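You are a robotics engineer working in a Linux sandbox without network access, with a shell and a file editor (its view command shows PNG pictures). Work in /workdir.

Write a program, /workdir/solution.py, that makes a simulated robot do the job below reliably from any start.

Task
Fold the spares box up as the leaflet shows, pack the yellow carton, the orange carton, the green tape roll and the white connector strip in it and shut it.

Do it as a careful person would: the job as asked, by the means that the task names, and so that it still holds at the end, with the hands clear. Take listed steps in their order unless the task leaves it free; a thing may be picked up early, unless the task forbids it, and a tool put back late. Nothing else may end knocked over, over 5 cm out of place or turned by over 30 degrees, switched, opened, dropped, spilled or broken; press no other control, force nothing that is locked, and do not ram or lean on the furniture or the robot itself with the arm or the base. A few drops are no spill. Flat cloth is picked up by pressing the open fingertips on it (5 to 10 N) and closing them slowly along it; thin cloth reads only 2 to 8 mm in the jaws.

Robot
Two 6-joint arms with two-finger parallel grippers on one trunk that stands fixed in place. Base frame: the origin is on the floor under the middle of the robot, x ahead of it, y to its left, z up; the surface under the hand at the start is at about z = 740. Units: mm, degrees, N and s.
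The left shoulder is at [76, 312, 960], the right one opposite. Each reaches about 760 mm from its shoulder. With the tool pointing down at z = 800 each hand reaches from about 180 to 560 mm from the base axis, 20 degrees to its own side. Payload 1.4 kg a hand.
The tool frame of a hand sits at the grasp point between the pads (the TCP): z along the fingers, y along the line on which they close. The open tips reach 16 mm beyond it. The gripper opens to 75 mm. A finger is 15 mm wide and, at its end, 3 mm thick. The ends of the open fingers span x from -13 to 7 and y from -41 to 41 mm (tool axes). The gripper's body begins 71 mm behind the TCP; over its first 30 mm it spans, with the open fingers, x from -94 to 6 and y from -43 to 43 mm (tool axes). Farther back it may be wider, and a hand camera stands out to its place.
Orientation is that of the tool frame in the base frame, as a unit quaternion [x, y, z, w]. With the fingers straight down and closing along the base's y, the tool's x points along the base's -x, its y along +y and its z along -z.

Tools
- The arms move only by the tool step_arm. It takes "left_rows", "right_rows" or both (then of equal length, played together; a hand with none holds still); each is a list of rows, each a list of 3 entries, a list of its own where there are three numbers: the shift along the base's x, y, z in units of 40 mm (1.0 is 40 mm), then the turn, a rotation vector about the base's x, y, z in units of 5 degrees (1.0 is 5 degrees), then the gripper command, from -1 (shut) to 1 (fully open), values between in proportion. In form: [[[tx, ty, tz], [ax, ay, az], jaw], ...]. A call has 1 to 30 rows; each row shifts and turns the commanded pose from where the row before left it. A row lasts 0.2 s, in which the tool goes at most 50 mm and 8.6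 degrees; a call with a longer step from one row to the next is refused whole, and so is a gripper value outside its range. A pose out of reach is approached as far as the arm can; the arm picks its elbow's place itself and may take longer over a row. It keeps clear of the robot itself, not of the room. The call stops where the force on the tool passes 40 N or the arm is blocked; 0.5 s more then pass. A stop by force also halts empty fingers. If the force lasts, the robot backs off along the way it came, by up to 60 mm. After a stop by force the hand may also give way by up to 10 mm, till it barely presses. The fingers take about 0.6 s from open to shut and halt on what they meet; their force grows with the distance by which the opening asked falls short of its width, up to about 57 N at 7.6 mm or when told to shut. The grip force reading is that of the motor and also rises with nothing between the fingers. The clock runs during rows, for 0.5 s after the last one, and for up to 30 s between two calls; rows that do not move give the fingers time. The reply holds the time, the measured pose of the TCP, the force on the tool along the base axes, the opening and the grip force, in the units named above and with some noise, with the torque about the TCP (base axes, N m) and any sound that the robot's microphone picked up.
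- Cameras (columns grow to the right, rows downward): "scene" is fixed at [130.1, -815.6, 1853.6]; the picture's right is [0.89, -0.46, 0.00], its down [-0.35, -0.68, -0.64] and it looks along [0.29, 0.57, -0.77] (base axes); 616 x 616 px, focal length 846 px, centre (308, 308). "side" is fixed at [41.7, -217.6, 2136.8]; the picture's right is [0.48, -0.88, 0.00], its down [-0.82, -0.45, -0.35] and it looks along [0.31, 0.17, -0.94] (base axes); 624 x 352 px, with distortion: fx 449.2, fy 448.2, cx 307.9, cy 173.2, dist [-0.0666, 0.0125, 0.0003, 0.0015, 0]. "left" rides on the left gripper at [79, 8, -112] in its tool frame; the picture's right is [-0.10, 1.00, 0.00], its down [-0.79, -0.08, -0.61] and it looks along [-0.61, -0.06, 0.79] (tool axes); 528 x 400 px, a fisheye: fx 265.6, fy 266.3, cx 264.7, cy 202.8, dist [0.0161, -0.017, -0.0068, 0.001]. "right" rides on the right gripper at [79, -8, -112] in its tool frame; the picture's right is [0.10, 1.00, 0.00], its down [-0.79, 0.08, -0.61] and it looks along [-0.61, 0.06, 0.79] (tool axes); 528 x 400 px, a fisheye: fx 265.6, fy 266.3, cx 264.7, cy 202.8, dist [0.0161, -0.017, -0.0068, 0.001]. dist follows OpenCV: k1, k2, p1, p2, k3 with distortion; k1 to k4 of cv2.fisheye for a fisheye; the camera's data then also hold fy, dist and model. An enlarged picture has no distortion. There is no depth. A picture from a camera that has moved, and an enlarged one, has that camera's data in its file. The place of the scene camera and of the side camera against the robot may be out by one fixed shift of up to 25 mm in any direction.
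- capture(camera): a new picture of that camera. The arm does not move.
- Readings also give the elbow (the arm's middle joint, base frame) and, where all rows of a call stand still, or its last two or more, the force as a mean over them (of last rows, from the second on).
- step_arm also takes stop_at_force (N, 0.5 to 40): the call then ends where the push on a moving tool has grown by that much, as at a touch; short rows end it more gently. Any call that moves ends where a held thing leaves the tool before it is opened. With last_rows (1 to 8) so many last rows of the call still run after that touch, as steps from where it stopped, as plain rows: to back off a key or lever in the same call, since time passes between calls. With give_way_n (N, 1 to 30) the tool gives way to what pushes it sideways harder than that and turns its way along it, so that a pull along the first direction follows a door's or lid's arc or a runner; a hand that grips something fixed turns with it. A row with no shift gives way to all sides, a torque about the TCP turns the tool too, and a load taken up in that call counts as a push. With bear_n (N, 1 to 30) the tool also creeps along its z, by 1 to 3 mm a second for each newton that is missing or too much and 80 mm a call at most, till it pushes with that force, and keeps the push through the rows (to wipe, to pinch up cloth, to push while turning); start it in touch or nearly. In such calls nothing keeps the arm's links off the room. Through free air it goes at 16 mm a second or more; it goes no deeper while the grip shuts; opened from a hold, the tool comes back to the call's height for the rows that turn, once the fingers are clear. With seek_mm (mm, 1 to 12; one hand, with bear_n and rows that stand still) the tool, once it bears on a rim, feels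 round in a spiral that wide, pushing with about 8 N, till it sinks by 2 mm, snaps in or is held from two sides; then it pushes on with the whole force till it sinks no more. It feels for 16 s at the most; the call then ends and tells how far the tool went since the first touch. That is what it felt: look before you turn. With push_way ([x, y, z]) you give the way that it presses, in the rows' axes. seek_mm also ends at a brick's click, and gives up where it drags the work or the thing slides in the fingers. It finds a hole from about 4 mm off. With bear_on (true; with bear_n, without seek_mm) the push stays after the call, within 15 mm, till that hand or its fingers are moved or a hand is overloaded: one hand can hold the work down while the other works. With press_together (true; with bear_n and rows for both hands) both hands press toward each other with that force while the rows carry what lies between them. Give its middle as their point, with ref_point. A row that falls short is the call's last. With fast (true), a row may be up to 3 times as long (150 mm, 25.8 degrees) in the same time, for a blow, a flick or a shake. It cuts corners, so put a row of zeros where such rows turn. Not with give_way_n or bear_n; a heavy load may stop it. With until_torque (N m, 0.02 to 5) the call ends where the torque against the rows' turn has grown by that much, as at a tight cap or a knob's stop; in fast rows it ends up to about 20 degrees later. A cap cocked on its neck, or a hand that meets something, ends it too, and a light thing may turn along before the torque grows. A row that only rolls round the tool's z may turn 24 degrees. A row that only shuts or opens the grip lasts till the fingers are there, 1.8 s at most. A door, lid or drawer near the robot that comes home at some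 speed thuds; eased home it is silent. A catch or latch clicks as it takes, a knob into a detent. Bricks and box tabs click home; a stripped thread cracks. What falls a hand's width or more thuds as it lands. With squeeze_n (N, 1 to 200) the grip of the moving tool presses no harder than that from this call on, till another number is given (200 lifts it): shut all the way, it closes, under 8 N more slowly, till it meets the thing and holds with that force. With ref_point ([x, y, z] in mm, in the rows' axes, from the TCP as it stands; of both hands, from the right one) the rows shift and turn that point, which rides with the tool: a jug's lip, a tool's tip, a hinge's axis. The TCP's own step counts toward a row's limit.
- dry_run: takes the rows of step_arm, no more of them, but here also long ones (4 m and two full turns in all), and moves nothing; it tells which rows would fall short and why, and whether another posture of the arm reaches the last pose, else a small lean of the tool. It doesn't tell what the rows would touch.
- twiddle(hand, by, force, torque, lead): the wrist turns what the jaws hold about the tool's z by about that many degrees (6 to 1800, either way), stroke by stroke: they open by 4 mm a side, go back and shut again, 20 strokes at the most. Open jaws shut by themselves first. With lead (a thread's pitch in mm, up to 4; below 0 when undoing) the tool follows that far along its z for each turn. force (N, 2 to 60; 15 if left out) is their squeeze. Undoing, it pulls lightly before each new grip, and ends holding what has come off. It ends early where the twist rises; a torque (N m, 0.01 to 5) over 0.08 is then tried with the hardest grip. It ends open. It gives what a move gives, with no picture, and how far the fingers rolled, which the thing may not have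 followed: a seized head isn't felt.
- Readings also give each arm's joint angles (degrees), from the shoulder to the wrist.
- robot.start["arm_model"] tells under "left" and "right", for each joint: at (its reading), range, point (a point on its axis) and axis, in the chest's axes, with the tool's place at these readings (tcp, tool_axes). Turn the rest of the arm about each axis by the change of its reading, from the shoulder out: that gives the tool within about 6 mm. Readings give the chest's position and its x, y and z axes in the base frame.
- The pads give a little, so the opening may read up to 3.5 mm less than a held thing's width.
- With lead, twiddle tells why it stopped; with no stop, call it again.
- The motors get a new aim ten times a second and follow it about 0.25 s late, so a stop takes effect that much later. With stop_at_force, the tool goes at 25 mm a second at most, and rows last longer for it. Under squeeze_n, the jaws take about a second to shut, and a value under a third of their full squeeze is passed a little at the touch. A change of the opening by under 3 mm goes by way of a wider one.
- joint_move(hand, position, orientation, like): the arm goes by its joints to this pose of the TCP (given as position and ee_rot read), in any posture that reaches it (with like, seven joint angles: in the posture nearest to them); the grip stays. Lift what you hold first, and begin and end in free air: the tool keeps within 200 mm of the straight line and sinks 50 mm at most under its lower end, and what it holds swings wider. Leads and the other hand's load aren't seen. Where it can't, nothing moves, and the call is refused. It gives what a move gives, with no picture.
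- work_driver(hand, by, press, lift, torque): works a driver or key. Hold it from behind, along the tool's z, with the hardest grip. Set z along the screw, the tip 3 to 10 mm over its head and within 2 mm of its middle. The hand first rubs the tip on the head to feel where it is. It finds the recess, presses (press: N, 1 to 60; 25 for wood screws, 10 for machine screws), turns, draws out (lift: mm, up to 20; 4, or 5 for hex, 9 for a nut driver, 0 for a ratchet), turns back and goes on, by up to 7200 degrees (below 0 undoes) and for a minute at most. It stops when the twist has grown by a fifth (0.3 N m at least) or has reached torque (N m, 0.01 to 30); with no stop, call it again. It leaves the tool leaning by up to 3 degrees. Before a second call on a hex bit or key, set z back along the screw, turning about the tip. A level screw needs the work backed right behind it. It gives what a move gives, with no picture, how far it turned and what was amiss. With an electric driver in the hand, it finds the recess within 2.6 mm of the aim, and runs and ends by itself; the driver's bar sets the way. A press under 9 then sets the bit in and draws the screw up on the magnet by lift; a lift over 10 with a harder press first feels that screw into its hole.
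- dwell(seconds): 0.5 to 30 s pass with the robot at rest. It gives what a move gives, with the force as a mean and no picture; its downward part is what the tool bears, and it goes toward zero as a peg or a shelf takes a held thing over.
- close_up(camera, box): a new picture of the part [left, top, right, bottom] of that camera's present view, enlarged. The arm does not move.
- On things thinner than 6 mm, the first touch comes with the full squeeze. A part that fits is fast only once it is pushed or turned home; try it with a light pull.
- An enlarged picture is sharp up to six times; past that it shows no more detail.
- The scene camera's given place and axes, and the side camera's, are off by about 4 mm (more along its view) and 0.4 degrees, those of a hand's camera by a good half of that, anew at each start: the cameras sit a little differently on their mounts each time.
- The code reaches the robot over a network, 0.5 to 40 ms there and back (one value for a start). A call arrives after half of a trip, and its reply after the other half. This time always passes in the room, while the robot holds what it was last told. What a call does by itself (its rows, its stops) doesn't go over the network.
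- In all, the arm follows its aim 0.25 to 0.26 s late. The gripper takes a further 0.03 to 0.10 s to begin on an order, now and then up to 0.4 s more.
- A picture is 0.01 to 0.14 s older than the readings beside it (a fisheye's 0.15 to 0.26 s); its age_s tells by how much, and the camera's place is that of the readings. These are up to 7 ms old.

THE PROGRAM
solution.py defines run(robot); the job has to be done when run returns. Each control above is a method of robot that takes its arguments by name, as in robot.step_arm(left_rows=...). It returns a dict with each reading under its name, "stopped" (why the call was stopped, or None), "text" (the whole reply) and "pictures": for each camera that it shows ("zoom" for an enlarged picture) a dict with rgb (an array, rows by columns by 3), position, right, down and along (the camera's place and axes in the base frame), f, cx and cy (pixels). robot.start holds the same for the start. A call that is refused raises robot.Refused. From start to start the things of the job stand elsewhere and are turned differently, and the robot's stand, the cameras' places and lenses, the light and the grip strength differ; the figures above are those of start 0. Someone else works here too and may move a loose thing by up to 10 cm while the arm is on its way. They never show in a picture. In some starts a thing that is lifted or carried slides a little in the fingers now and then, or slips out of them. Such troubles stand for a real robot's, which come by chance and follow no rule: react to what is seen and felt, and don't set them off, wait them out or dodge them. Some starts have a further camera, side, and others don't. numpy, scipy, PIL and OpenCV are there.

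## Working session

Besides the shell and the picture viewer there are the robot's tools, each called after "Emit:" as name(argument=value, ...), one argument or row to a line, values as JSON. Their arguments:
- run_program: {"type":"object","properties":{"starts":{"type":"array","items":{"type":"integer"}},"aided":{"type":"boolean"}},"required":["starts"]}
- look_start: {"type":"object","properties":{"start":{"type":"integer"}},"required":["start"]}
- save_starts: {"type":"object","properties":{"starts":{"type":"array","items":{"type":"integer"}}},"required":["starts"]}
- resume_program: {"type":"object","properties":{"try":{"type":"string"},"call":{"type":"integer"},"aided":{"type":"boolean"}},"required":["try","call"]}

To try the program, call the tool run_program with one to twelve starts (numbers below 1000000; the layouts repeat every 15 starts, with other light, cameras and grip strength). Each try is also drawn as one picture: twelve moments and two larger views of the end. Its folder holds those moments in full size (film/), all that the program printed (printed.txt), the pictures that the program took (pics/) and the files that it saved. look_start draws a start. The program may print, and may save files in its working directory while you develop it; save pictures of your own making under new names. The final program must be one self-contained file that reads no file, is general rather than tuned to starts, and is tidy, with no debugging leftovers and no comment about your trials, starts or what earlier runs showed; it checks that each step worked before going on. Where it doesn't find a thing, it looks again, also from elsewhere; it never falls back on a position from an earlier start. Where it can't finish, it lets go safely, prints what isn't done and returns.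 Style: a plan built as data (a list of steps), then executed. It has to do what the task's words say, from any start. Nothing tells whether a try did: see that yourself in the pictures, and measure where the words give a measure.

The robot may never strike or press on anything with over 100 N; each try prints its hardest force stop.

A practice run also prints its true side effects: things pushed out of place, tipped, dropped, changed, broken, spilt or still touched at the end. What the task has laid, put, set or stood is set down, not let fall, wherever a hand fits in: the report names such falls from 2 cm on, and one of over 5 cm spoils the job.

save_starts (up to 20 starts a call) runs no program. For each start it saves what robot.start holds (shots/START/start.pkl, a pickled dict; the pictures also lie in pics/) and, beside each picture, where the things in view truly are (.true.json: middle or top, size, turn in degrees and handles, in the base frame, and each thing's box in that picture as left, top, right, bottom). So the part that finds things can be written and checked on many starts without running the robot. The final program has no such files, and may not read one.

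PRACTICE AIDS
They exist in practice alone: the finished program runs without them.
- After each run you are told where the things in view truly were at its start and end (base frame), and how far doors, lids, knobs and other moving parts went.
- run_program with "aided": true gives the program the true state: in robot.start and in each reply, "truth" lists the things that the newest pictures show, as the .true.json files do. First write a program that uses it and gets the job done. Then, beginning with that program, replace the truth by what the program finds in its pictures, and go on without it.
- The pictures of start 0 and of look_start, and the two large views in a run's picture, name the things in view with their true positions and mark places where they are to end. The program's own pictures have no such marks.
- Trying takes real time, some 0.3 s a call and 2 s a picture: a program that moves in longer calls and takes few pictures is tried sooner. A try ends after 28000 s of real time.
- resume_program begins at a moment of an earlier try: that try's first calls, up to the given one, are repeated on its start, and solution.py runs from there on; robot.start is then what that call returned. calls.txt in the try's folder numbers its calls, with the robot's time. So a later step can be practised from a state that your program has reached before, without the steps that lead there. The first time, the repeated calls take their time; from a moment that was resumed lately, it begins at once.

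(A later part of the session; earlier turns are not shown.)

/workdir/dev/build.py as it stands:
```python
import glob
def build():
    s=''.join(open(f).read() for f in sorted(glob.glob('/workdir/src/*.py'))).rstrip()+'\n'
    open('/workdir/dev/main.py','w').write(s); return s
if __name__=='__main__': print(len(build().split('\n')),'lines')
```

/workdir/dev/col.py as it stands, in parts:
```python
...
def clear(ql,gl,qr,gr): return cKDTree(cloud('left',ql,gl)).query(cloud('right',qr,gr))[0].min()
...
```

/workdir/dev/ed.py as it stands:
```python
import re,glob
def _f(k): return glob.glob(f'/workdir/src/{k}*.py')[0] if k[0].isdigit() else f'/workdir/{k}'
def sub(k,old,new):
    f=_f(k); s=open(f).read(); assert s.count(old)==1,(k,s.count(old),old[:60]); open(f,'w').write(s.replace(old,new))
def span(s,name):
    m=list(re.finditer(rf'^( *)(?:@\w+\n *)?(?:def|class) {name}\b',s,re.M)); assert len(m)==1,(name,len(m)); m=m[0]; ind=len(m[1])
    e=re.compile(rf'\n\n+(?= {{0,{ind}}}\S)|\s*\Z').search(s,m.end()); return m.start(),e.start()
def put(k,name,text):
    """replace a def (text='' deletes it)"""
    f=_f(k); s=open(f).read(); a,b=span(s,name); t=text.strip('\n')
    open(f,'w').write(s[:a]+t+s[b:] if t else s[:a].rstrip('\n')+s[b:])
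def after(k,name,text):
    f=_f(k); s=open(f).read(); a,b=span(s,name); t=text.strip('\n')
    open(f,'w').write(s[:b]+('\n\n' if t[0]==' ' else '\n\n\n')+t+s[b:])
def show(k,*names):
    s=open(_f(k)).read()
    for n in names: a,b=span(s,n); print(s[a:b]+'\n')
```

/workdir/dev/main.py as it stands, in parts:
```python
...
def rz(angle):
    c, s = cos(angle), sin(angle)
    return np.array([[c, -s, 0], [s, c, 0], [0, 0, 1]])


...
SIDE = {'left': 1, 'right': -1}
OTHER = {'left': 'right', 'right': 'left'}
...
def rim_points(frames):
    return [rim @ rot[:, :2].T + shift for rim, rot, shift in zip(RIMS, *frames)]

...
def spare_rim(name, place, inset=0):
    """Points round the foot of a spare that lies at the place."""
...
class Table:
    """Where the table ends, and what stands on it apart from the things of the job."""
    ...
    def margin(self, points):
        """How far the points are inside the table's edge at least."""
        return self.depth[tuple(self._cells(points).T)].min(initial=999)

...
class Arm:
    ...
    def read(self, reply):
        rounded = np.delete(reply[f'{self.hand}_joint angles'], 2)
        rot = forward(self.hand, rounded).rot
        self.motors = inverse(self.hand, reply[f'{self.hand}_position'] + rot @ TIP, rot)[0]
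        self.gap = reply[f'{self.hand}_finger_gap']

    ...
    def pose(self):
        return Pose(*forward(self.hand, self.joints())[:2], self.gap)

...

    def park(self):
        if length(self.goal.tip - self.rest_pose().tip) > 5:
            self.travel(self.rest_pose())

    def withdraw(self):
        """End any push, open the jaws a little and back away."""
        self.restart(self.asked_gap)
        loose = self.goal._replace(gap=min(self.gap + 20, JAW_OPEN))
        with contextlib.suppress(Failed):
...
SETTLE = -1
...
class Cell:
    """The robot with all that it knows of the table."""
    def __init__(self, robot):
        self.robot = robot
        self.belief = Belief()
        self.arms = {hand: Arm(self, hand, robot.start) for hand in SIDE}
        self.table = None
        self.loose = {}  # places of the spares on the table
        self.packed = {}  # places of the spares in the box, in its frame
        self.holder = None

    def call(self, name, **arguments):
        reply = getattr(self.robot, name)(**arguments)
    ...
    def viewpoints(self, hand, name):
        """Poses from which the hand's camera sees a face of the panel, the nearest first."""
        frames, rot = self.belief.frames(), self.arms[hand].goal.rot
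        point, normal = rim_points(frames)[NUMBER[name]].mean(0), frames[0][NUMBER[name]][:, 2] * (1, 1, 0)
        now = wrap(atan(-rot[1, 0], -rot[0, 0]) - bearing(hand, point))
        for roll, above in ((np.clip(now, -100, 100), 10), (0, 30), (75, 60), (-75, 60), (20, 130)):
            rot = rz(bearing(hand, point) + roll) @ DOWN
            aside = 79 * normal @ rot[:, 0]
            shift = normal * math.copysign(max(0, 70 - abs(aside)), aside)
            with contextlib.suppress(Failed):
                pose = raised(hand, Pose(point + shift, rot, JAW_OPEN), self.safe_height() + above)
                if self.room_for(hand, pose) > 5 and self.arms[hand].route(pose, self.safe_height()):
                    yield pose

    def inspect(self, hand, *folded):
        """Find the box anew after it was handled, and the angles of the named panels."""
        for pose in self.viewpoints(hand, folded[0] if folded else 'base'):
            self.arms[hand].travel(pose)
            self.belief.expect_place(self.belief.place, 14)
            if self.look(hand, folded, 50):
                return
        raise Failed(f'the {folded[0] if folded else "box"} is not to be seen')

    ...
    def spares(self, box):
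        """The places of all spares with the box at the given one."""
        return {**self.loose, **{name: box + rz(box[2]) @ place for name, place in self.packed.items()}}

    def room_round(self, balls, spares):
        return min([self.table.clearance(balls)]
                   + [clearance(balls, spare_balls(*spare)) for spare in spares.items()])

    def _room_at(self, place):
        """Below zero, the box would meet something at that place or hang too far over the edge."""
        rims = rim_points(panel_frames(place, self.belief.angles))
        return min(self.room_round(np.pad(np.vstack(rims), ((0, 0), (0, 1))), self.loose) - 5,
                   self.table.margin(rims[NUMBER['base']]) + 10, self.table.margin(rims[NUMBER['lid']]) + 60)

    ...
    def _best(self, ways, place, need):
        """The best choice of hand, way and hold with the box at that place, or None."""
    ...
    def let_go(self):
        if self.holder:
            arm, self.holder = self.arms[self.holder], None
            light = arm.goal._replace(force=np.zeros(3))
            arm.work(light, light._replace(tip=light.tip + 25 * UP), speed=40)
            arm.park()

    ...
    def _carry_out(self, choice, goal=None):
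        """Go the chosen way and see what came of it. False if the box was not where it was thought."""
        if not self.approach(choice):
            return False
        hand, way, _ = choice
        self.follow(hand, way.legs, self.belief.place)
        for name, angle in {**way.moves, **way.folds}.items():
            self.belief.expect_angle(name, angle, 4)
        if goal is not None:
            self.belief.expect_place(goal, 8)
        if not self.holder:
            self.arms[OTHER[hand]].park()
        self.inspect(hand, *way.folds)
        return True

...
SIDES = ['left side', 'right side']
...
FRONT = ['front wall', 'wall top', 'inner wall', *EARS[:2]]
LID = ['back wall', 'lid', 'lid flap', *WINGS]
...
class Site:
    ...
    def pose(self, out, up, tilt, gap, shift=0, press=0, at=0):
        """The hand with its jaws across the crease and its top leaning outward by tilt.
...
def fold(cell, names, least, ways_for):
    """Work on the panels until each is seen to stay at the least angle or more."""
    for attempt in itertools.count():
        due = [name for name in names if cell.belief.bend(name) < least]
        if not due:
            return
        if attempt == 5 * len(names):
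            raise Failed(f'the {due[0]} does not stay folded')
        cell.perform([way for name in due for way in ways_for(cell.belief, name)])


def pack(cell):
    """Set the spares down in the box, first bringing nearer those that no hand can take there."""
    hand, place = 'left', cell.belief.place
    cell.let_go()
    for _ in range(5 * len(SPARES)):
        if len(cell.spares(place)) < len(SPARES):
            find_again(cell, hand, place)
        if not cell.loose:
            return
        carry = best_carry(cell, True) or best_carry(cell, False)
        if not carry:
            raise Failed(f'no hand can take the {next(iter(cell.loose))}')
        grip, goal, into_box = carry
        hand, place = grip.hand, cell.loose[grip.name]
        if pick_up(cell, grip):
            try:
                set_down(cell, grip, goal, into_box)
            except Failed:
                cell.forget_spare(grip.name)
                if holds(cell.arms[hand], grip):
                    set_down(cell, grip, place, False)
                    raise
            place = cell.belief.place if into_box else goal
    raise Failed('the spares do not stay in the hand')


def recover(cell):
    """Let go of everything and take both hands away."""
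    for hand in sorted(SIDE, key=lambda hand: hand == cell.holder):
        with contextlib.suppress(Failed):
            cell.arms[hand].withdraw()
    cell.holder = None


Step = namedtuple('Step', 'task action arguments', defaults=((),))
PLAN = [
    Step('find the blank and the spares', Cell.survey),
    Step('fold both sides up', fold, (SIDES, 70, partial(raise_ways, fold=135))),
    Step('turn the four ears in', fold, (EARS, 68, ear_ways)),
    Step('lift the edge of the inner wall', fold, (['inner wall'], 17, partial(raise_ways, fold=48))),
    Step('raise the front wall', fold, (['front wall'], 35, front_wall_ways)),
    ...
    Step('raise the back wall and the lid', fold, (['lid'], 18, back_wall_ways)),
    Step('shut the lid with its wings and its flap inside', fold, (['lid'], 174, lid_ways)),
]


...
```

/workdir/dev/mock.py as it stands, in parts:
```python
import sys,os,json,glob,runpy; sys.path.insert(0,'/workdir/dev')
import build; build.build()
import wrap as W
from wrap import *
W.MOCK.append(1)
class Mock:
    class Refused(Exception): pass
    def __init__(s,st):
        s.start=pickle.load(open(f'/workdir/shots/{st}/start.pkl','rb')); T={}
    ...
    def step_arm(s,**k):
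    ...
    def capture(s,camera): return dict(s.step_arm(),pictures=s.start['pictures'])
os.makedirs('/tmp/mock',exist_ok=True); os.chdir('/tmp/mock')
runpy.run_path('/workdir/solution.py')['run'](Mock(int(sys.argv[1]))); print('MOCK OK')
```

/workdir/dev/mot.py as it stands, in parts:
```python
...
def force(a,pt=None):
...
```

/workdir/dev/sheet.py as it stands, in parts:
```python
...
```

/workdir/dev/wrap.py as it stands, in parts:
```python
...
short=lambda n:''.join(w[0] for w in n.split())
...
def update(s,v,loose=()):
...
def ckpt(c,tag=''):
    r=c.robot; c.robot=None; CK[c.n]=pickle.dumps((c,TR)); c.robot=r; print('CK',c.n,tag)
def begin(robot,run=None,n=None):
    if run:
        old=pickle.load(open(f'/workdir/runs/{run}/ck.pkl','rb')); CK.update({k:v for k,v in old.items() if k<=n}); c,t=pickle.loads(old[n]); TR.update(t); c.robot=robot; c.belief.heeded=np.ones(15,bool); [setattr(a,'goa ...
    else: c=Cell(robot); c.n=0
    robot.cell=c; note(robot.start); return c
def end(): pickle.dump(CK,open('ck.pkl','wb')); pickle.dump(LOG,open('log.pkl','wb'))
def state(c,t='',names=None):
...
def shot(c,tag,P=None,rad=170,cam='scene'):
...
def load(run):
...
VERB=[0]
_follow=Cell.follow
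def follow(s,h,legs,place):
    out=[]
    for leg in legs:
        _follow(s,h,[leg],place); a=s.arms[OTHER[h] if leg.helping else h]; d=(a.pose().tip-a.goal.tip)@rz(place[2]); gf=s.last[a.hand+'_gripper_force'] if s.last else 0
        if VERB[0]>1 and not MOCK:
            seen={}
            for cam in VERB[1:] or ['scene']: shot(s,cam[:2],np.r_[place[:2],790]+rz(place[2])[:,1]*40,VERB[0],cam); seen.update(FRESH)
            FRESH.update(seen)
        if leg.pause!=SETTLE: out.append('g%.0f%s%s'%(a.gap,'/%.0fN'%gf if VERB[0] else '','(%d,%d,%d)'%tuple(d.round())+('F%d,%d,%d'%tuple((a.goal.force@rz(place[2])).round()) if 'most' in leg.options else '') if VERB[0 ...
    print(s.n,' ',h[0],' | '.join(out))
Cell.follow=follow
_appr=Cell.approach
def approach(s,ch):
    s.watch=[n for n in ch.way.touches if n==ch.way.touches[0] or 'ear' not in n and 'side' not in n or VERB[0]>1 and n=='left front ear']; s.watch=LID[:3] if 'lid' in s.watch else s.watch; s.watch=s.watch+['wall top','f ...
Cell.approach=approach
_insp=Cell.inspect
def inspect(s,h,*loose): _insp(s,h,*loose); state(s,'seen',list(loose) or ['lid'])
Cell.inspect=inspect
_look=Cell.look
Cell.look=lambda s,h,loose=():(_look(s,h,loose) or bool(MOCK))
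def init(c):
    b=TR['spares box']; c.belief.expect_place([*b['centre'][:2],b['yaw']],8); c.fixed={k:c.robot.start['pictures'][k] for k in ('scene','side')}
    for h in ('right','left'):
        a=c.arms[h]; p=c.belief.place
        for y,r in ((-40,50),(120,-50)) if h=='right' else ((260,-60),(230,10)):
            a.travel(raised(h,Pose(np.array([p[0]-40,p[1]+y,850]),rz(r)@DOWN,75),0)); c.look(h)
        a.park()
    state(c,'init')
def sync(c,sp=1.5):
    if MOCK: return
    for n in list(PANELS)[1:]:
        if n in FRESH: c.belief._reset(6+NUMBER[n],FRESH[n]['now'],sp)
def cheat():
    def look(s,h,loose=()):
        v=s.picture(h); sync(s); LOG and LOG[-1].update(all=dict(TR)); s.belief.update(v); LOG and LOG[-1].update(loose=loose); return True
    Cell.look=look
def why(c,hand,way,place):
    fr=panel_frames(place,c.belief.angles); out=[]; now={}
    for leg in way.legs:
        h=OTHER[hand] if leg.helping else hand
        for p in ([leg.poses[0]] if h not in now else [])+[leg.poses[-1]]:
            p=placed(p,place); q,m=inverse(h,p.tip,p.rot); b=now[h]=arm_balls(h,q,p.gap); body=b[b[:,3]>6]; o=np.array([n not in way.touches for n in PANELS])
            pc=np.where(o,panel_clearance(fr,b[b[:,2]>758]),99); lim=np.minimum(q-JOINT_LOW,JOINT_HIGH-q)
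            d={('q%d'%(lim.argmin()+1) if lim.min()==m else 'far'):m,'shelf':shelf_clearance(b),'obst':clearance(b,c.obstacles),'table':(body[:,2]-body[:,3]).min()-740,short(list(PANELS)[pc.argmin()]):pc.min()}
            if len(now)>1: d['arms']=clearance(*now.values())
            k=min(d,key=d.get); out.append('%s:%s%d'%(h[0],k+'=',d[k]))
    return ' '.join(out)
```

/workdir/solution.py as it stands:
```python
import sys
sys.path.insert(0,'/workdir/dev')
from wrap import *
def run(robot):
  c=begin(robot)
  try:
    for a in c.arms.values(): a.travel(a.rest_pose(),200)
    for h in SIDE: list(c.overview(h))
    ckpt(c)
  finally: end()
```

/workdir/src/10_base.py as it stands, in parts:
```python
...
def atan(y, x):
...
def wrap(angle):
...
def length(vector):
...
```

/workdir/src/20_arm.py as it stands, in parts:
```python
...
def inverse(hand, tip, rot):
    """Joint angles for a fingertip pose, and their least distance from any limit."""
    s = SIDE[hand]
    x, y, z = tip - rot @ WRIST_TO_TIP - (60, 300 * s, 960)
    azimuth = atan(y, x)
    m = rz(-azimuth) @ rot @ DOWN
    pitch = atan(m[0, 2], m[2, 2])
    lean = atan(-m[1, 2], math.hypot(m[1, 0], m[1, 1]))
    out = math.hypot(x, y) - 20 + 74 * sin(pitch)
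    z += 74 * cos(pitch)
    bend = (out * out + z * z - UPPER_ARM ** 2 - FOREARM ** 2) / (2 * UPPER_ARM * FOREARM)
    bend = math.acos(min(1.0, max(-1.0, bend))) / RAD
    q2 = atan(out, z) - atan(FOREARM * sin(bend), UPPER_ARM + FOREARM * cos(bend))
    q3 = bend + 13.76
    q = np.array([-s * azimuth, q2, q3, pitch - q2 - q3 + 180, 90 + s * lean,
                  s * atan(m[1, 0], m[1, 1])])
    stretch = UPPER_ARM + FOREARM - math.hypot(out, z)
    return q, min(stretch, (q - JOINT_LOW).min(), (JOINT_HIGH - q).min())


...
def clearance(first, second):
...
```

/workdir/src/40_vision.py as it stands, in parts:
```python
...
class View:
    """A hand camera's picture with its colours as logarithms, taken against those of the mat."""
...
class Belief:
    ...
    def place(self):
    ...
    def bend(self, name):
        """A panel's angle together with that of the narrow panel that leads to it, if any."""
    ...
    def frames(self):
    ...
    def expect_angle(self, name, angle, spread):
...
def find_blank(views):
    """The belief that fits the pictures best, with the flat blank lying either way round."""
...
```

```bash
cd /workdir/dev && python3 - <<'EOF'
from ed import *
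put('80','run','''
def attempt(cell, step, tries=3):
    """Do a step, starting anew after a mishap. Gives what went wrong if it stays undone."""
    for again in range(tries):
        try:
            if again and cell.table:
                cell.reassess()
            return step.action(cell, *step.arguments)
        except (Failed, cell.robot.Refused) as mishap:
            reason = str(mishap)
            recover(cell)
    return reason


def run(robot):
    cell = Cell(robot)
    for number, step in enumerate(PLAN):
        reason = attempt(cell, step)
        if reason:
            print(f'Stopped because {reason}. Not done:', '; '.join(left.task for left in PLAN[number:]))
            return
    print('The box is folded, packed and shut.')
''')
sub('80',"    for attempt in itertools.count():","    for done in itertools.count():"); sub('80',"if attempt == 5","if done == 5")
sub('80',"lid_ways)),\n]","lid_ways)),\n    Step('take the hands away', Cell.park),\n]")
sub('60',"        self.holder = None\n","        self.holder = None\n        self.in_work = ()  # panels that were handled and have not been seen since\n")
sub('60',"        hand, way, _ = choice\n","        hand, way, _ = choice\n        self.in_work = tuple(way.folds)\n")
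sub('60',"            if self.look(hand, folded, 50):\n","            if self.look(hand, folded, 50):\n                self.in_work = ()\n")
after('60','inspect','''
    def reassess(self):
        """See how the box stands after a mishap, with the nearer hand first."""
        hand = 'left' if self.belief.place[1] > 0 else 'right'
        try:
            self.inspect(hand, *self.in_work)
        except Failed:
            self.arms[hand].park()
            self.inspect(OTHER[hand], *self.in_work)
''')
after('60','let_go','''
    def park(self):
        """Take both hands away, the holding one last."""
        for hand in sorted(SIDE, key=lambda hand: hand == self.holder):
            if hand == self.holder:
                self.let_go()
            self.arms[hand].park()
''')
sub('80',"    cell.let_go()\n","    cell.park()\n")
# ---------------- dev side
s=open('wrap.py').read()
a=s.index("_follow=Cell.follow"); b=s.index("def sync(")
s=s[:a]+'''_follow=Cell.follow
def follow(s,h,legs,place):
    out=[]
    def spy():
      for leg in legs:
        yield leg
        a=s.arms[OTHER[h] if leg.helping else h]; d=(a.pose().tip-a.goal.tip)@rz(place[2]); gf=s.last[a.hand+'_gripper_force'] if s.last else 0
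        if VERB[0]>1 and not MOCK:
            seen={}
            for cam in VERB[1:] or ['scene']: shot(s,cam[:2],np.r_[place[:2],790]+rz(place[2])[:,1]*AT[0],VERB[0],cam); seen.update(FRESH)
            FRESH.update(seen)
        if leg.pause!=SETTLE and (VERB[0] or leg.pause): out.append('g%.0f%s%s'%(a.gap,'/%.0fN'%gf if VERB[0] else '','(%d,%d,%d)'%tuple(d.round())+('F%d,%d,%d'%tuple((a.goal.force@rz(place[2])).round()) if 'most' in leg.options else '') if VERB[0] else '')+''.join(' %s%.0f'%(short(n),FRESH[n]['now']) for n in getattr(s,'watch',[]) if n in FRESH)+(' T%d'%FRESH['spares box']['tilt'] if FRESH.get('spares box',{}).get('tilt',0)>2 else ''))
    _follow(s,h,spy(),place)
    MOCK or print(s.n,' ',h[0],' | '.join(out),end='\\n' if VERB[0] else ' ')
Cell.follow=follow; AT=[0]
_co=Cell._carry_out
def co(s,ch,goal=None):
    s.watch=list(ch.way.folds); s.watch=LID[:3] if 'lid' in s.watch else FRONT[:3] if set(FRONT[:3])&set(s.watch) else s.watch
    print('[%s %s m%.0f%s]'%(ch.hand[0],short(next(iter(ch.way.folds))) if goal is None else 'slide %d,%d,%d'%tuple(goal),ch.way.merit,' held' if ch.hold else ''),end=' '); return _co(s,ch,goal)
Cell._carry_out=co
_insp=Cell.inspect
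def inspect(s,h,*loose): _insp(s,h,*loose); MOCK or state(s,'seen',s.watch or ['lid'])
Cell.inspect=inspect
_look=Cell.look
Cell.look=lambda s,*a,**k:bool(MOCK) or _look(s,*a,**k)
def fmt(p): return '%d,%d,%d'%tuple(np.round(p))
def tp(n): return fmt([*TR[n]['centre'][:2],TR[n]['yaw']])+' z%d t%d'%(TR[n]['centre'][2],TR[n].get('tilt',0)) if n in FRESH else '?'
_pu=main.pick_up
def pu(c,g):
    print('[%s pick %s t%d l%d s%d]'%(g.hand[0],g.name[:5],*g[2:]),end=' '); r=_pu(c,g); MOCK or print(c.n,r,'gap',c.arms[g.hand].gap,fmt(c.loose.get(g.name,[0]*3)),'/',tp(g.name),end=' '); return r
main.pick_up=pu
_sd=main.set_down
def sd(c,g,goal,box):
    print('->','box' if box else 'table',fmt(goal),end=' '); _sd(c,g,goal,box)
    if MOCK: SIM[g.name]=(np.array(goal,float),box)
    else: print(c.n,fmt(c.belief.place*box+rz(c.belief.place[2]*box)@goal),'/',tp(g.name))
main.set_down=sd; SIM={}
_rec=main.recover
def rec(c):
    print('\\nFAILED at',c.n,sys.exc_info()[1])
    if STOP or MOCK: raise StopIteration
    _rec(c)
main.recover=rec; STOP=[]
def go(robot,run=None,n=None,last=99,verb={},first=None):
    c=begin(robot,run,n); t=time.time()
    if not run: c.fixed={k:{a:b for a,b in v.items()} for k,v in robot.start['pictures'].items() if k in('scene','side')}; c.step=0
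    if first is not None: c.step=first
    try:
        for k in range(c.step,min(last+1,len(PLAN))):
            VERB[:]=verb.get(k,[0]); r=attempt(c,PLAN[k]); c.step=k+1
            if r: print('UNDONE',k,r); break
            if k==0 and not MOCK: state(c,'survey',['lid']); print({n[0]:fmt(p) for n,p in c.loose.items()})
            ckpt(c,'step %d'%k+(' %.0fs'%(time.time()-t) if MOCK else '')); t=time.time()
    except StopIteration: pass
    finally: end()
    return c
'''+s[b:]
s=s.replace("clearance(b,c.obstacles)","c.room_round(b,c.loose),'edge':c.table.margin(b[b[:,2]<749])-3")
s=s.replace("def look(s,h,loose=()):\n        v=s.picture","def look(s,h,loose=(),astray=0):\n        v=s.picture")
s=s.replace("print('CK',c.n,tag)","print('CK',c.n,tag) if not MOCK else print('|'+tag[5:]+'|',end=' ')")
s=s.replace("    if run:\n        old=pickle.load(open(f'/workdir/runs/{run}/ck.pkl','rb'))","    if run:\n        import glob; old=pickle.load(open(glob.glob(f'/workdir/runs/{run}*/ck.pkl')[0],'rb'))")
open('wrap.py','w').write(s)
s=open('mock.py').read(); a=s.index("os.makedirs('/tmp/mock'")
s=s[:a]+'''_ns=Cell.note_spares
def survey(c):
    f=f'/tmp/mock/s{ST}.pkl'
    if not os.path.exists(f):
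        run=[r for r in sorted(glob.glob('/workdir/runs/*_start*')) if int(r.split('start')[-1])%15==ST and os.path.basename(r)>'084'][0]
        V=[View(l['pic'],l['hand'],l['motors'],l['way']) for l in load(os.path.basename(run))[:10]]; W.MOCK.clear(); c.belief=find_blank(V); W.MOCK.append(1); _ns(c,V)
        pickle.dump((c.belief,c.loose,Table(V,rim_points(c.belief.frames())+[spare_rim(*s) for s in c.loose.items()])),open(f,'wb'))
    c.park(); c.belief,c.loose,c.table=pickle.load(open(f,'rb')); print(fmt(c.belief.place),end=' ')
PLAN[0]=PLAN[0]._replace(action=survey)
def ns(c,V):
    for n,(p,box) in SIM.items():
        if n not in c.spares(np.zeros(3)): (c.packed if box else c.loose)[n]=p
Cell.note_spares=ns; main.holds=lambda *a:True
_fs=Cell.forget_spare
def fs(c,n):
    if n in c.loose: SIM[n]=(c.loose[n],False)
    _fs(c,n)
Cell.forget_spare=fs
os.makedirs('/tmp/mock',exist_ok=True); os.chdir('/tmp/mock')
if __name__=='__main__':
  for a in sys.argv[1:]:
    ST=int(a.strip('p'))%15; SIM.clear(); print('L%d'%ST,end=' ')
    c=go(Mock(ST)) if 'p' in a else runpy.run_path('/workdir/solution.py')['run'](Mock(ST)); print('END')
    if c: c.robot=None; pickle.dump(c,open(f'/tmp/mock/end{ST}.pkl','wb'))
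'''
open('mock.py','w').write(s)
EOF
export OMP_NUM_THREADS=1 OPENBLAS_NUM_THREADS=1; (timeout 550 python3 mock.py p0 p2 > /tmp/m0 2>&1 & timeout 550 python3 mock.py p5 p4 >/tmp/m1 2>&1; wait); tail -n 12 /tmp/m0 /tmp/m1
```

```text
==> /tmp/m0 <==
L0 483,-186,19 |0 5s| [r ls m96] [r ls m366] [r ls m405] [r slide 442,-186,19 m20] [r rs m168] [r rs m260] [r rs m405] |1 1s| [r lfe m-41 held] [r lbe m-41 held] [r rbe m-46 held] [r rfe m-46 held] |2 1s| [r iw m118] |3 0s| [r slide 422,-186,11 m20] [r fw m122 held] |4 0s| [r iw m55 held] |5 0s| [r fw m20 held] |6 0s| [l rlw m166] [l rlw m258] [l rlw m480] [r slide 422,-186,3 m20] [l llw m94] [l llw m363] [l llw m478] |7 1s| [l lf m92] [l lf m329] |8 0s| [l pick white t0 l24 s0] -> box -42,44,0 [r pick yello t0 l24 s0] -> box -42,-30,0 [l pick green t270 l34 s0] -> box 21,34,30 [l pick orang t180 l0 s0] -> table 315,175,60 [r pick orang t0 l24 s0] -> box 42,-30,0 |9 1s| [r slide 382,-156,3 m20] [l l m45] |10 1s| [l l m27] |11 0s| |12 0s| END
L2 474,-231,-4 |0 5s| [r ls m96] [r ls m363] [r ls m405] [r slide 454,-230,-3 m20] [r rs m168] [r rs m260] [r rs m405] |1 1s| [r lfe m-41 held] [r lbe m-41 held] [r rfe m-46 held] [r rbe m-51 held] |2 1s| [r iw m118] |3 0s| [r fw m120 held] |4 0s| [r iw m55 held] |5 0s| [r fw m20 held] |6 0s| [r slide 434,-230,4 m20] [r llw m76] [r llw m113] [r llw m359] [r llw m458] [r slide 434,-260,12 m20] [r rlw m166] [r rlw m258] [r rlw m480] |7 2s| [r lf m164] [l lf m340] |8 0s| [r pick green t0 l24 s0] -> box -42,-20,30 [l pick orang t0 l30 s0] -> table 315,70,240 [r pick orang t180 l12 s0] -> box -42,44,180 [l pick yello t90 l0 s0] -> table 315,70,300 [r pick yello t180 l12 s0] -> box 42,-30,180 [l pick white t0 l46 s16] -> table 315,70,240 [r pick white t180 l12 s0] -> box 42,44,180 |9 2s| [r slide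 354,-170,4 m20] [l l m45] |10 21s| [l l m27] |11 0s| |12 0s| END

==> /tmp/m1 <==
L5 469,-289,-7 |0 5s| [r rs m168] [r rs m260] [r rs m405] [r ls m96] [r ls m363] [r ls m405] |1 1s| [r lfe m-41 held] [r lbe m-41 held] [r rfe m-46 held] [r slide 449,-289,0 m20] [r rbe m-46 held] |2 1s| [r iw m118] |3 0s| [r slide 449,-289,-7 m20] [r fw m110 held] |4 0s| [r iw m55 held] |5 0s| [r fw m20 held] |6 0s| [r llw m76] [r llw m305] [r llw m458] [r slide 449,-289,8 m20] [r rlw m166] [r rlw m258] [r rlw m480] |7 1s| [r lf m164] [l lf m329] |8 0s| [r pick green t120 l0 s0] -> box -42,-30,300 [l pick yello t0 l0 s0] -> table 315,70,0 [r pick yello t0 l0 s0] -> box -42,44,0 [l pick white t0 l30 s0] -> table 315,70,240 [r pick white t180 l12 s0] -> box 42,-30,180 [l pick orang t270 l30 s0] -> table 315,70,0 [r pick orang t0 l0 s0] -> box 42,34,270 |9 2s| [r slide 369,-169,-7 m20] [l l m45] |10 30s| [l l m27] |11 0s| |12 0s| END
L4 506,-162,167 |0 4s| [r rs m91] [r rs m366] [r rs m400] [r slide 485,-192,167 m20] [r ls m163] [r ls m255] [r ls m400] |1 1s| [r rbe m-46 held] [r lbe m-46 held] [r slide 445,-222,199 m16] [r lfe m-46 held] [r rfe m-46 held] |2 24s| [r iw m118] |3 0s| 
FAILED at 128 there is no place for the box from which the step can be done
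END
```

```bash
cd /workdir/dev && cat > sol.sh <<'EOF'
#!/bin/bash
# sol.sh "go-args" ["extra line"]
cat > /workdir/solution.py <<E2
import sys
sys.path.insert(0,'/workdir/dev')
from wrap import *
def run(robot):
  ${2:-STOP.append(1)}
  go(robot$1)
E2
python3 /workdir/dev/build.py
EOF
chmod +x sol.sh; ./sol.sh ""; export OMP_NUM_THREADS=1 OPENBLAS_NUM_THREADS=1; (python3 mock.py p1 p3 p6 p7 > /tmp/m0 2>&1 &)
```

```text
1915 lines
```

Emit:
run_program(
  starts=[0],
  aided=true,
)

```text
start 0: the program ran to its end; ended at 936 s after 454 calls; force stops 15, the hardest at 50 N; side effects: sb box roll is still touched; sb box inner is still touched; sb box lid is still touched; picture: runs/085_start0/film.png
truly, at the start (base frame, mm): spares box middle [489.0, -187.0, 741.0], turned 19.0 degrees; yellow carton middle [335.0, 202.0, 749.0], turned -115.0 degrees; spares box inside top [488.0, -185.0, 743.0], turned 19.0 degrees; orange carton middle [475.0, 176.0, 749.0], turned -90.0 degrees; green tape roll middle [645.0, 43.0, 749.0], turned 128.0 degrees; white connector strip middle [571.0, 167.0, 748.0], turned -160.0 degrees; ring burr middle [355.0, 540.0, 752.0], turned -90.0 degrees; spares box left back ear middle [350.0, -124.0, 741.0], turned to 0.0 degrees (shut 90.0, open 0.0); brass thumb nut middle [355.0, 465.0, 747.0], turned -90.0 degrees; spares box left lid wing middle [325.0, -22.0, 741.0], turned to 0.0 degrees (shut 90.0, open 0.0); coffee grinder middle [495.0, 465.0, 808.0], turned -90.0 degrees; spares box left side middle [384.0, -223.0, 741.0], turned to 0.0 degrees (shut 90.0, open 0.0); rusty burr middle [355.0, 375.0, 755.0], turned -90.0 degrees; spares box back wall middle [454.0, -87.0, 741.0], turned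 to -0.0 degrees (shut 90.0, open 0.0); spares box lid middle [421.0, 8.0, 741.0], turned to 0.0 degrees (shut 90.0, open 0.0); hopper lid middle [470.0, 625.0, 754.0], turned -90.0 degrees
truly, at the end (base frame, mm): spares box middle [354.0, -205.0, 741.0], turned 4.0 degrees; yellow carton middle [335.0, 202.0, 749.0], turned -115.0 degrees; spares box inside top [354.0, -203.0, 743.0], turned 4.0 degrees; orange carton middle [475.0, 176.0, 749.0], turned -90.0 degrees; green tape roll middle [645.0, 43.0, 749.0], turned 128.0 degrees; white connector strip middle [571.0, 167.0, 748.0], turned -160.0 degrees; spares box lid flap middle [332.0, 96.0, 741.0], turned to 0.3 degrees (shut 90.0, open 0.0); spares box left front ear middle [301.0, -286.0, 766.0], turned to 91.8 degrees (shut 90.0, open 0.0); spares box wall top middle [359.0, -283.0, 790.0], turned to 81.8 degrees (shut 90.0, open 0.0); spares box inner wall middle [357.0, -257.0, 788.0], turned to 14.2 degrees (shut 90.0, open 0.0); spares box lid middle [339.0, 1.0, 741.0], turned to -0.0 degrees (shut 90.0, open 0.0); spares box front wall middle [360.0, -287.0, 766.0], turned to 89.3 degrees (shut 90.0, open 0.0); spares box left side middle [267.0, -211.0, 766.0], turned to 88.4 degrees (shut 90.0, open 0.0); spares box left lid wing middle [238.0, -3.0, 741.0], turned to 0.1 degrees (shut 90.0, open 0.0); spares box right lid wing middle [439.0, 11.0, 742.0], turned to 0.2 degrees (shut 90.0, open 0.0); spares box right front ear middle [422.0, -259.0, 765.0], turned to 132.2 degrees (shut 90.0, open 0.0)
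truly, parts that move: spares box left back ear turns from 90 (shut) to 0 (open) degrees: 0 at the start, 0 to 140 on the way, 82.6 at the end; spares box left lid wing turns from 90 (shut) to 0 (open) degrees: 0 at the start, 0 to 0.1 on the way, 0.1 at the end; spares box left side turns from 90 (shut) to 0 (open) degrees: 0 at the start, 0 to 121.6 on the way, 88.4 at the end; spares box back wall turns from 90 (shut) to 0 (open) degrees: -0 at the start, -0.9 to 6.8 on the way, -0 at the end; spares box lid turns from 90 (shut) to 0 (open) degrees: 0 at the start, -0.1 to 2 on the way, -0 at the end; spares box left front ear turns from 90 (shut) to 0 (open) degrees: -0 at the start, -0 to 139.9 on the way, 91.8 at the end; spares box front wall turns from 90 (shut) to 0 (open) degrees: -0 at the start, -0.6 to 98.7 on the way, 89.3 at the end; spares box wall top turns from 90 (shut) to 0 (open) degrees: -0 at the start, -1.5 to 97.3 on the way, 81.8 at the end
]
[r rs m405] 166   r g26 rs119 168 seen 444,-176,23 /447,-179,23 t0 rs=69/70 [187.  215.5]
[r rs m405] 180   r g26 rs121 182 seen 444,-176,23 /447,-179,23 t0 rs=70/71 [191.  215.5]
CK 182 step 1
[r lfe m-41 held] 192   r g2 lfe140 194 seen 443,-178,23 /447,-179,23 t0 lfe=84/83 [248. 281.]
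[r lbe m-41 held] 207   r g2 lbe140 209 seen 445,-180,23 /447,-182,23 t0 lbe=85/83 [310.  342.5]
[r rbe m-46 held] 216   r g2 rbe136 218 seen 448,-178,24 /451,-181,24 t0 rbe=80/81 [215.  244.5]
[r rfe m-46 held] 225   r g2 rfe140 227 seen 453,-182,24 /454,-181,24 t0 rfe=83/83 [234.  262.5]
CK 227 step 2
[r iw m96]    !! 243 row 3 (right): the held thing left the tool 
245   r g47 fw-0 wt8 iw28 247 seen 447,-173,24 /451,-176,24 t0 fw=0/0 wt=0/-1 iw=4/10 [238.5 255.5]
[r iw m132] 261   r g41 fw-0 wt4 iw48 263 seen 443,-170,26 /447,-173,26 t0 fw=0/0 wt=0/-1 iw=22/24 [246.5 290.5]
CK 263 step 3
[r slide 402,-170,17 m19] 268   r  270 seen 405,-173,17 /409,-175,17 t0 l=0/? [182.5 276.5]
[r fw m122 held] 292   r g2 fw95 wt6 iw50 T3 294 seen 404,-174,17 /408,-177,17 t0 fw=55/54 wt=0/1 iw=22/36 [253.  319.5]
CK 294 step 4
[r iw m55 held] 313   r g6 fw82 wt68 iw3 315 seen 410,-190,18 /416,-194,18 t0 fw=55/56 wt=37/38 iw=22/17 [203.5 242.5]
CK 315 step 5
[r fw m20 held]    !! 338 row 2 (right): force 40 N   [-0.4 -0.7 14.3] [-1.2  2.   4.2]
   !! 347 row 3 (right): the arm was blocked (hand on something outside)  [-1.8 -4.5  5. ] [-0.5  2.3  3.5]
   !! 352 row 3 (right): force 44 N   [ 4.3 -7.5  5.9] [0.3 1.4 3.9]
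   !! 357 row 3 (right): force 43 N   [ 3.9 -8.   6.3] [0.6 0.2 3.5]
   !! 362 row 3 (right): force 40 N   [ 3.  -7.4  6.8] [0.1 0.7 3. ]
   !! 367 row 3 (right): force 42 N   [-2.7 -3.3  6.6] [-1.6  1.3  2.4]
376   r  378 seen 386,-199,12 /388,-200,11 t0 fw=57/56 wt=77/52 iw=36/22 [102.5 204.5]
[r fw m20 held]    !! 407 row 3 (right): force 40 N   [-0.5 -3.2  7.9] [0.4 1.3 2.8]
416   r     NOFIT 418 [ 14. 209.]
418 seen 351,-204,4 /354,-205,4 t0 fw=56/56 wt=77/55 iw=18/22 [103.  185.5]
[r fw m20 held]    !! 443 row 2 (right): force 50 N   [-1.3 -1.  19.4] [-1.2  2.4  3.6]
   !! 445 row 3 (right): force 47 N   [-0.7  1.6 23. ] [-0.5  2.4  5.5]
   !! 447 row 3 (right): force 48 N   [ 1.2  2.  23.5] [-0.3  2.2  4.3]
   !! 449 row 3 (right): force 45 N   [-0.4  1.4 19.7] [-0.5  2.8  3.7]
   !! 451 row 3 (right): force 45 N   [ 0.1 -1.4 19.9] [-0.6  1.4  4.5]
   !! 453 row 3 (right): force 45 N   [ 0.3  0.7 21.1] [0.2 2.9 5.3]

FAILED at 454 the right hand met too much force
```

```bash
cd /workdir/dev && head -22 ../runs/085_start0/printed.txt; cat /tmp/m0; python3 sheet.py 085_start0 '0294*,031*,0378*,038*,0418*' 3 528
```

```text
   NOFIT 23 [ 63. 341.]
   NOFIT 25 [ 23. 227.]
   NOFIT 11 [ 55.  312.5]
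   NOFIT 13 [ 71.5 339.5]
   NOFIT 21 [ 16. 346.]
   NOFIT 19 [ 22.  381.5]
   NOFIT 9 [ 45. 303.]
   NOFIT 4 [0. 0.]
   NOFIT 7 [ 27. 223.]
   NOFIT 4 [0. 0.]
26 survey 483,-186,19 /489,-187,19 t0 l=0/? [153.5 231.5]
{'y': '329,201,66', 'o': '468,175,91', 'g': '638,41,194', 'w': '564,168,20'}
CK 26 step 0
[r ls m96] 41   r g44 ls35 43 seen 489,-182,20 /493,-184,19 t0 ls=7/14 [231.5 269. ]
[r ls m118] 57   r g43 ls48 59 seen 500,-175,21 /504,-178,20 t0 ls=21/25 [228.  263.5]
[r ls m370]    !! 67 row 6 (right): force 40 N  
71   r g2 ls113 74 seen 487,-177,22 /492,-180,22 t0 ls=67/66 [184.5 209.5]
[r ls m405] 88   r g26 ls118 90 seen 487,-178,22 /490,-180,22 t0 ls=68/69 [195.5 274. ]
[r ls m405] 101   r g26 ls122 103 seen 483,-179,21 /488,-180,22 t0 ls=72/72 [189. 231.]
[r slide 443,-178,21 m19] 110   r  112 seen 449,-178,22 /453,-181,22 t0 l=0/? [182.  221.5]
[r rs m167]    !! 114  ['right hand out of reach, approached as far as the arm can: row 3 (row 3: joint 4 at its end (1 is at the shoulder); short by 18.0 mm and 3.0 degrees)']
   !! 116 row 2 (right): force 40 N  
L1 449,-327,18 |0 5s| [r rs m163] [r rs m255] [r rs m402] [r ls m116] [r ls m361] [r ls m405] |1 1s| [r lfe m-41 held] [r lbe m-41 held] [r rbe m-46 held] [r slide 388,-297,2 m17] [r rfe m-46 held] |2 2s| [r iw m118] |3 0s| [r fw m122 held] |4 0s| [r iw m55 held] |5 0s| [r fw m20 held] |6 0s| [r rlw m166] [r rlw m258] [r rlw m480] [r llw m120] [r llw m182] [r llw m403] [r llw m480] |7 2s| [r lf m163] [l lf m329] |8 0s| [r pick white t0 l24 s0] -> box -42,-30,0 [r pick orang t0 l34 s0] -> box 42,-30,0 [r pick green t30 l24 s0] -> box -42,34,300 [l pick yello t270 l46 s0] -> table 280,70,0 [r pick yello t90 l24 s0] -> box 42,34,270 |9 1s| [r slide 348,-177,2 m20] [l l m45] |10 24s| [l l m27] |11 0s| |12 0s|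 END
L3 496,-94,149 |0 4s| [r rs m91] [r rs m366] [r rs m400] [l slide 456,-94,148 m20] [r ls m163] [r ls m255] [r ls m400] |1 1s| [l rfe m-41 held] [r lbe m-46 held] [r slide 456,-94,156 m20] [r rbe m-51 held] [r slide 416,-154,164 m16] [r lfe m-51 held] |2 1s| [r iw m94] [r iw m142] |3 0s| 
FAILED at 155 there is no place for the box from which the step can be done
END
L6 518,-147,34 |0 4s| [r ls m78] [r ls m305] [r ls m383] [r slide 457,-207,26 m20] [r rs m167] [r rs m260] [r rs m405] |1 1s| [r lfe m-41 held] [r lbe m-41 held] [r rbe m-46 held] [r rfe m-46 held] 
FAILED at 109 [ 538. -259.  768.] is out of the right hand's reach
END
L7 490,-251,-21 |0 4s| [r rs m163] [r rs m255] [r rs m400] [r ls m115] [r ls m370] [r ls m400] |1 1s| [r lbe m-41 held] [r lfe m-46 held] [r rfe m-46 held] [r slide 450,-251,-21 m20] [r rbe m-51 held] |2 1s| [r iw m118] |3 0s| [r fw m130 held] |4 0s| [r iw m48 held] |5 0s| [r fw m20 held] |6 0s| [r slide 430,-311,-13 m20] [r llw m76] [r llw m305] [r llw m458] [r slide 430,-311,2 m20] [r rlw m166] [r rlw m258] [r rlw m480] |7 2s| [r lf m164] [l lf m329] |8 0s| [r pick green t180 l0 s0] -> box -42,-30,210 [l pick yello t180 l15 s0] -> table 385,70,60 [r pick yello t0 l12 s0] -> box 42,-30,0 [l pick white t180 l30 s0] -> table 385,70,60 [r pick white t0 l12 s0] -> box -42,44,0 [l pick orang t180 l0 s0] -> table 385,70,30 [r pick orang t0 l24 s0] -> box 42,44,0 |9 2s| [r slide 410,-131,2 m20] [l l m45] |10 13s| [l l m27] |11 0s| |12 0s| END
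6 (800, 1584, 3)
```

View /workdir/dev/a.png

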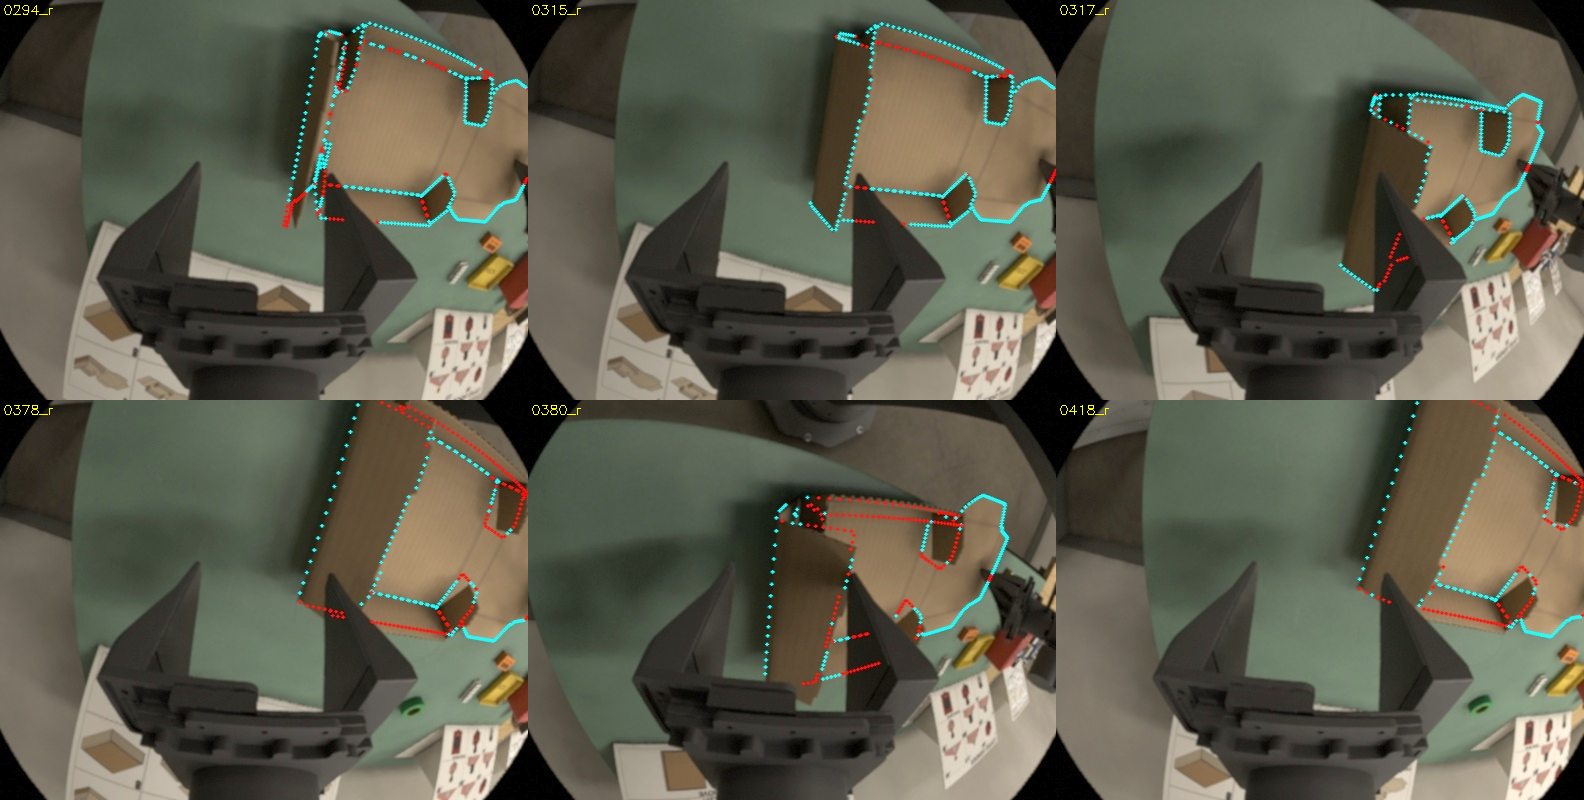

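```bash
cd /workdir/dev && sed -n 23,32p ../runs/085_start0/printed.txt; grep -E '^ *11[3-7]\b' ../runs/085_start0/calls.txt | cut -c1-200
```

```text
   !! 122 row 3 (right): force 40 N  
130   r g44 rs60 133 seen 456,-177,23 /457,-179,23 t0 rs=33/30 [214.5 295. ]
[r slide 435,-176,23 m19] 138   r  140 seen 436,-178,22 /439,-181,22 t0 l=0/? [181. 215.]
[r rs m268] 155   r g28 rs110 157 seen 444,-176,23 /447,-178,23 t0 rs=60/60 [189.5 301.5]
[r rs m405] 166   r g26 rs119 168 seen 444,-176,23 /447,-179,23 t0 rs=69/70 [187.  215.5]
[r rs m405] 180   r g26 rs121 182 seen 444,-176,23 /447,-179,23 t0 rs=70/71 [191.  215.5]
CK 182 step 1
[r lfe m-41 held] 192   r g2 lfe140 194 seen 443,-178,23 /447,-179,23 t0 lfe=84/83 [248. 281.]
[r lbe m-41 held] 207   r g2 lbe140 209 seen 445,-180,23 /447,-182,23 t0 lbe=85/83 [310.  342.5]
[r rbe m-46 held] 216   r g2 rbe136 218 seen 448,-178,24 /451,-181,24 t0 rbe=80/81 [215.  244.5]
113 267.1 s step_arm
114 268.2 s step_arm
115 268.9 s step_arm
116 269.9 s step_arm
117 269.9 s capture
```

```bash
cd /workdir/dev && export OMP_NUM_THREADS=1 OPENBLAS_NUM_THREADS=1; python3 - <<'EOF'
from ed import *
sub('20',"return q, min(stretch, ","return q, min(stretch / 2, ")
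sub('80',"(SIDES, 70, partial(raise_ways, fold=135))","(SIDES, 81, partial(raise_ways, fold=160))")
sub('60',"            aside = 79 * normal @ rot[:, 0]\n","            aside = 79 * normal @ rot[:, 0]\n")
sub('60',"        now = wrap(atan(-rot[1, 0]","        normal /= max(length(normal), 0.1)\n        now = wrap(atan(-rot[1, 0]")
EOF
cat > fm.py <<'EOF'
# fm.py layout step yaws : feasibility map from the mock's end state. '#' ok, 'i' only without items, 'h' only without hold, '-' way ok but box doesn't fit
import sys; sys.path.insert(0,'/workdir/dev')
import build; build.build()
from wrap import *
c=pickle.load(open(f'/tmp/mock/end{sys.argv[1]}.pkl','rb')); c.holder=None; st=PLAN[int(sys.argv[2])]
for k,v in eval(sys.argv[4] if len(sys.argv)>4 else '{}').items(): c.belief.expect_angle(k,v,1)
W=[w for n in st.arguments[0] if c.belief.bend(n)<st.arguments[1] for w in st.arguments[2](c.belief,n)]; L=c.loose; yaws=eval(sys.argv[3])
def f(p):
    c.loose={}
    if not c._best([w._replace(held=False) for w in W],p,8): return '.'
    if not c._best(W,p,8): return 'h'
    if c._room_at(p)<0: return '-'
    c.loose=L; return '#' if c._room_at(p)>=0 and c._best(W,p,8) else 'i'
print('y 200..-400 step 30; yaws',yaws,{n[0]:fmt(p) for n,p in L.items()})
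for x in range(510,329,-30): print(x,'  '.join(''.join(f(np.array([x,y,a])) for y in range(200,-401,-30)) for a in yaws))
EOF
python3 fm.py 3 4 130,145,160,175,200;python3 fm.py 3 5 130,145,160,175,200 "{'front wall':50}";python3 fm.py 3 6 130,145,160,175,200 "{'front wall':50,'wall top':37,'inner wall':20}"
```

```text
y 200..-400 step 30; yaws (130, 145, 160, 175, 200) {'y': '408,240,51', 'o': '526,210,6', 'g': '401,169,42', 'w': '594,151,125'}
510 .....................  .....................  .....................  .....................  .....................
480 .....................  .....................  .....................  .....................  ................hhhh.
450 .....................  .....................  .....................  ....................h  ..............hhhhhhh
420 .....................  .....................  .....................  ..................hhh  ...i.........hhhhhhhh
390 .....................  .....................  ....ii...............  .................hhhh  .iiii........hhhhhhhh
360 .....................  ......h..............  ....----...........hh  ................hhhhh  .....................
330 .....................  ...hhhhh.............  ...hh---..........hhh  .---...-........hhhhh  .....................
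y 200..-400 step 30; yaws (130, 145, 160, 175, 200) {'y': '408,240,51', 'o': '526,210,6', 'g': '401,169,42', 'w': '594,151,125'}
510 .....................  .....................  .....................  .i.................hh  .............hhhhhh..
480 .....................  .....................  .ii.................h  .iii............hhhhh  ............hhhhhhhhh
450 .....................  .....................  .iiiii..........hhhhh  .iiii.........hhhhhhh  -i.........hhhhhhhhhh
420 .....................  .------.........hhhhh  .ii#ii#.......hhhhhhh  .iiiii......hhhhhhhhh  iii.......hhhhhhhhhhh
390 hhhhhh.......hhhhhhhh  ---------....hhhhhhhh  #iiiii##....hhhhhhhhh  #iiii#.....hhhhhhhhhh  #ii#.....hhhhhhhhhhhh
360 hhhhhhhh....hhhhhhhhh  hhhhhhhhh..hhhhhhhhhh  --------...hhhhhhhhhh  #iiii##...hhhhhhhhhhh  -----...hhhhhhhhhhhhh
330 hhhhhhhhhhhhhhhhhhhhh  hhhhhhhhhhhhhhhhhhhhh  ---------.hhhhhhhhhhh  -------..hhhhhhhhhhhh  ------..hhhhhhhhhhhhh
y 200..-400 step 30; yaws (130, 145, 160, 175, 200) {'y': '408,240,51', 'o': '526,210,6', 'g': '401,169,42', 'w': '594,151,125'}
510 .....................  .....................  .....................  .....................  .....................
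480 .....................  .....................  .....................  .....................  .----i...........hhhh
450 .....................  .....................  .....................  .i...............hhhh  iiiii####.....hhhhhhh
420 .....................  ..................hhh  ...............hhhhhh  iiiiii.......hhhhhhhh  iiiii######.hhhhhhhhh
390 ..hh..............hhh  ...-............hhhhh  iiiiii........hhhhhhh  #iiii###....hhhhhhhhh  #ii#ii######hhhhhhhhh
360 ..hhh..........hhhhhh  ..hhhh........hhhhhhh  --------.....hhhhhhhh  #iiii#####.hhhhhhhhhh  .....................
330 .hhhhhh......hhhhhhhh  hhhhhhhh.....hhhhhhhh  ---------...hhhhhhhhh  .....................  ............--.......
```

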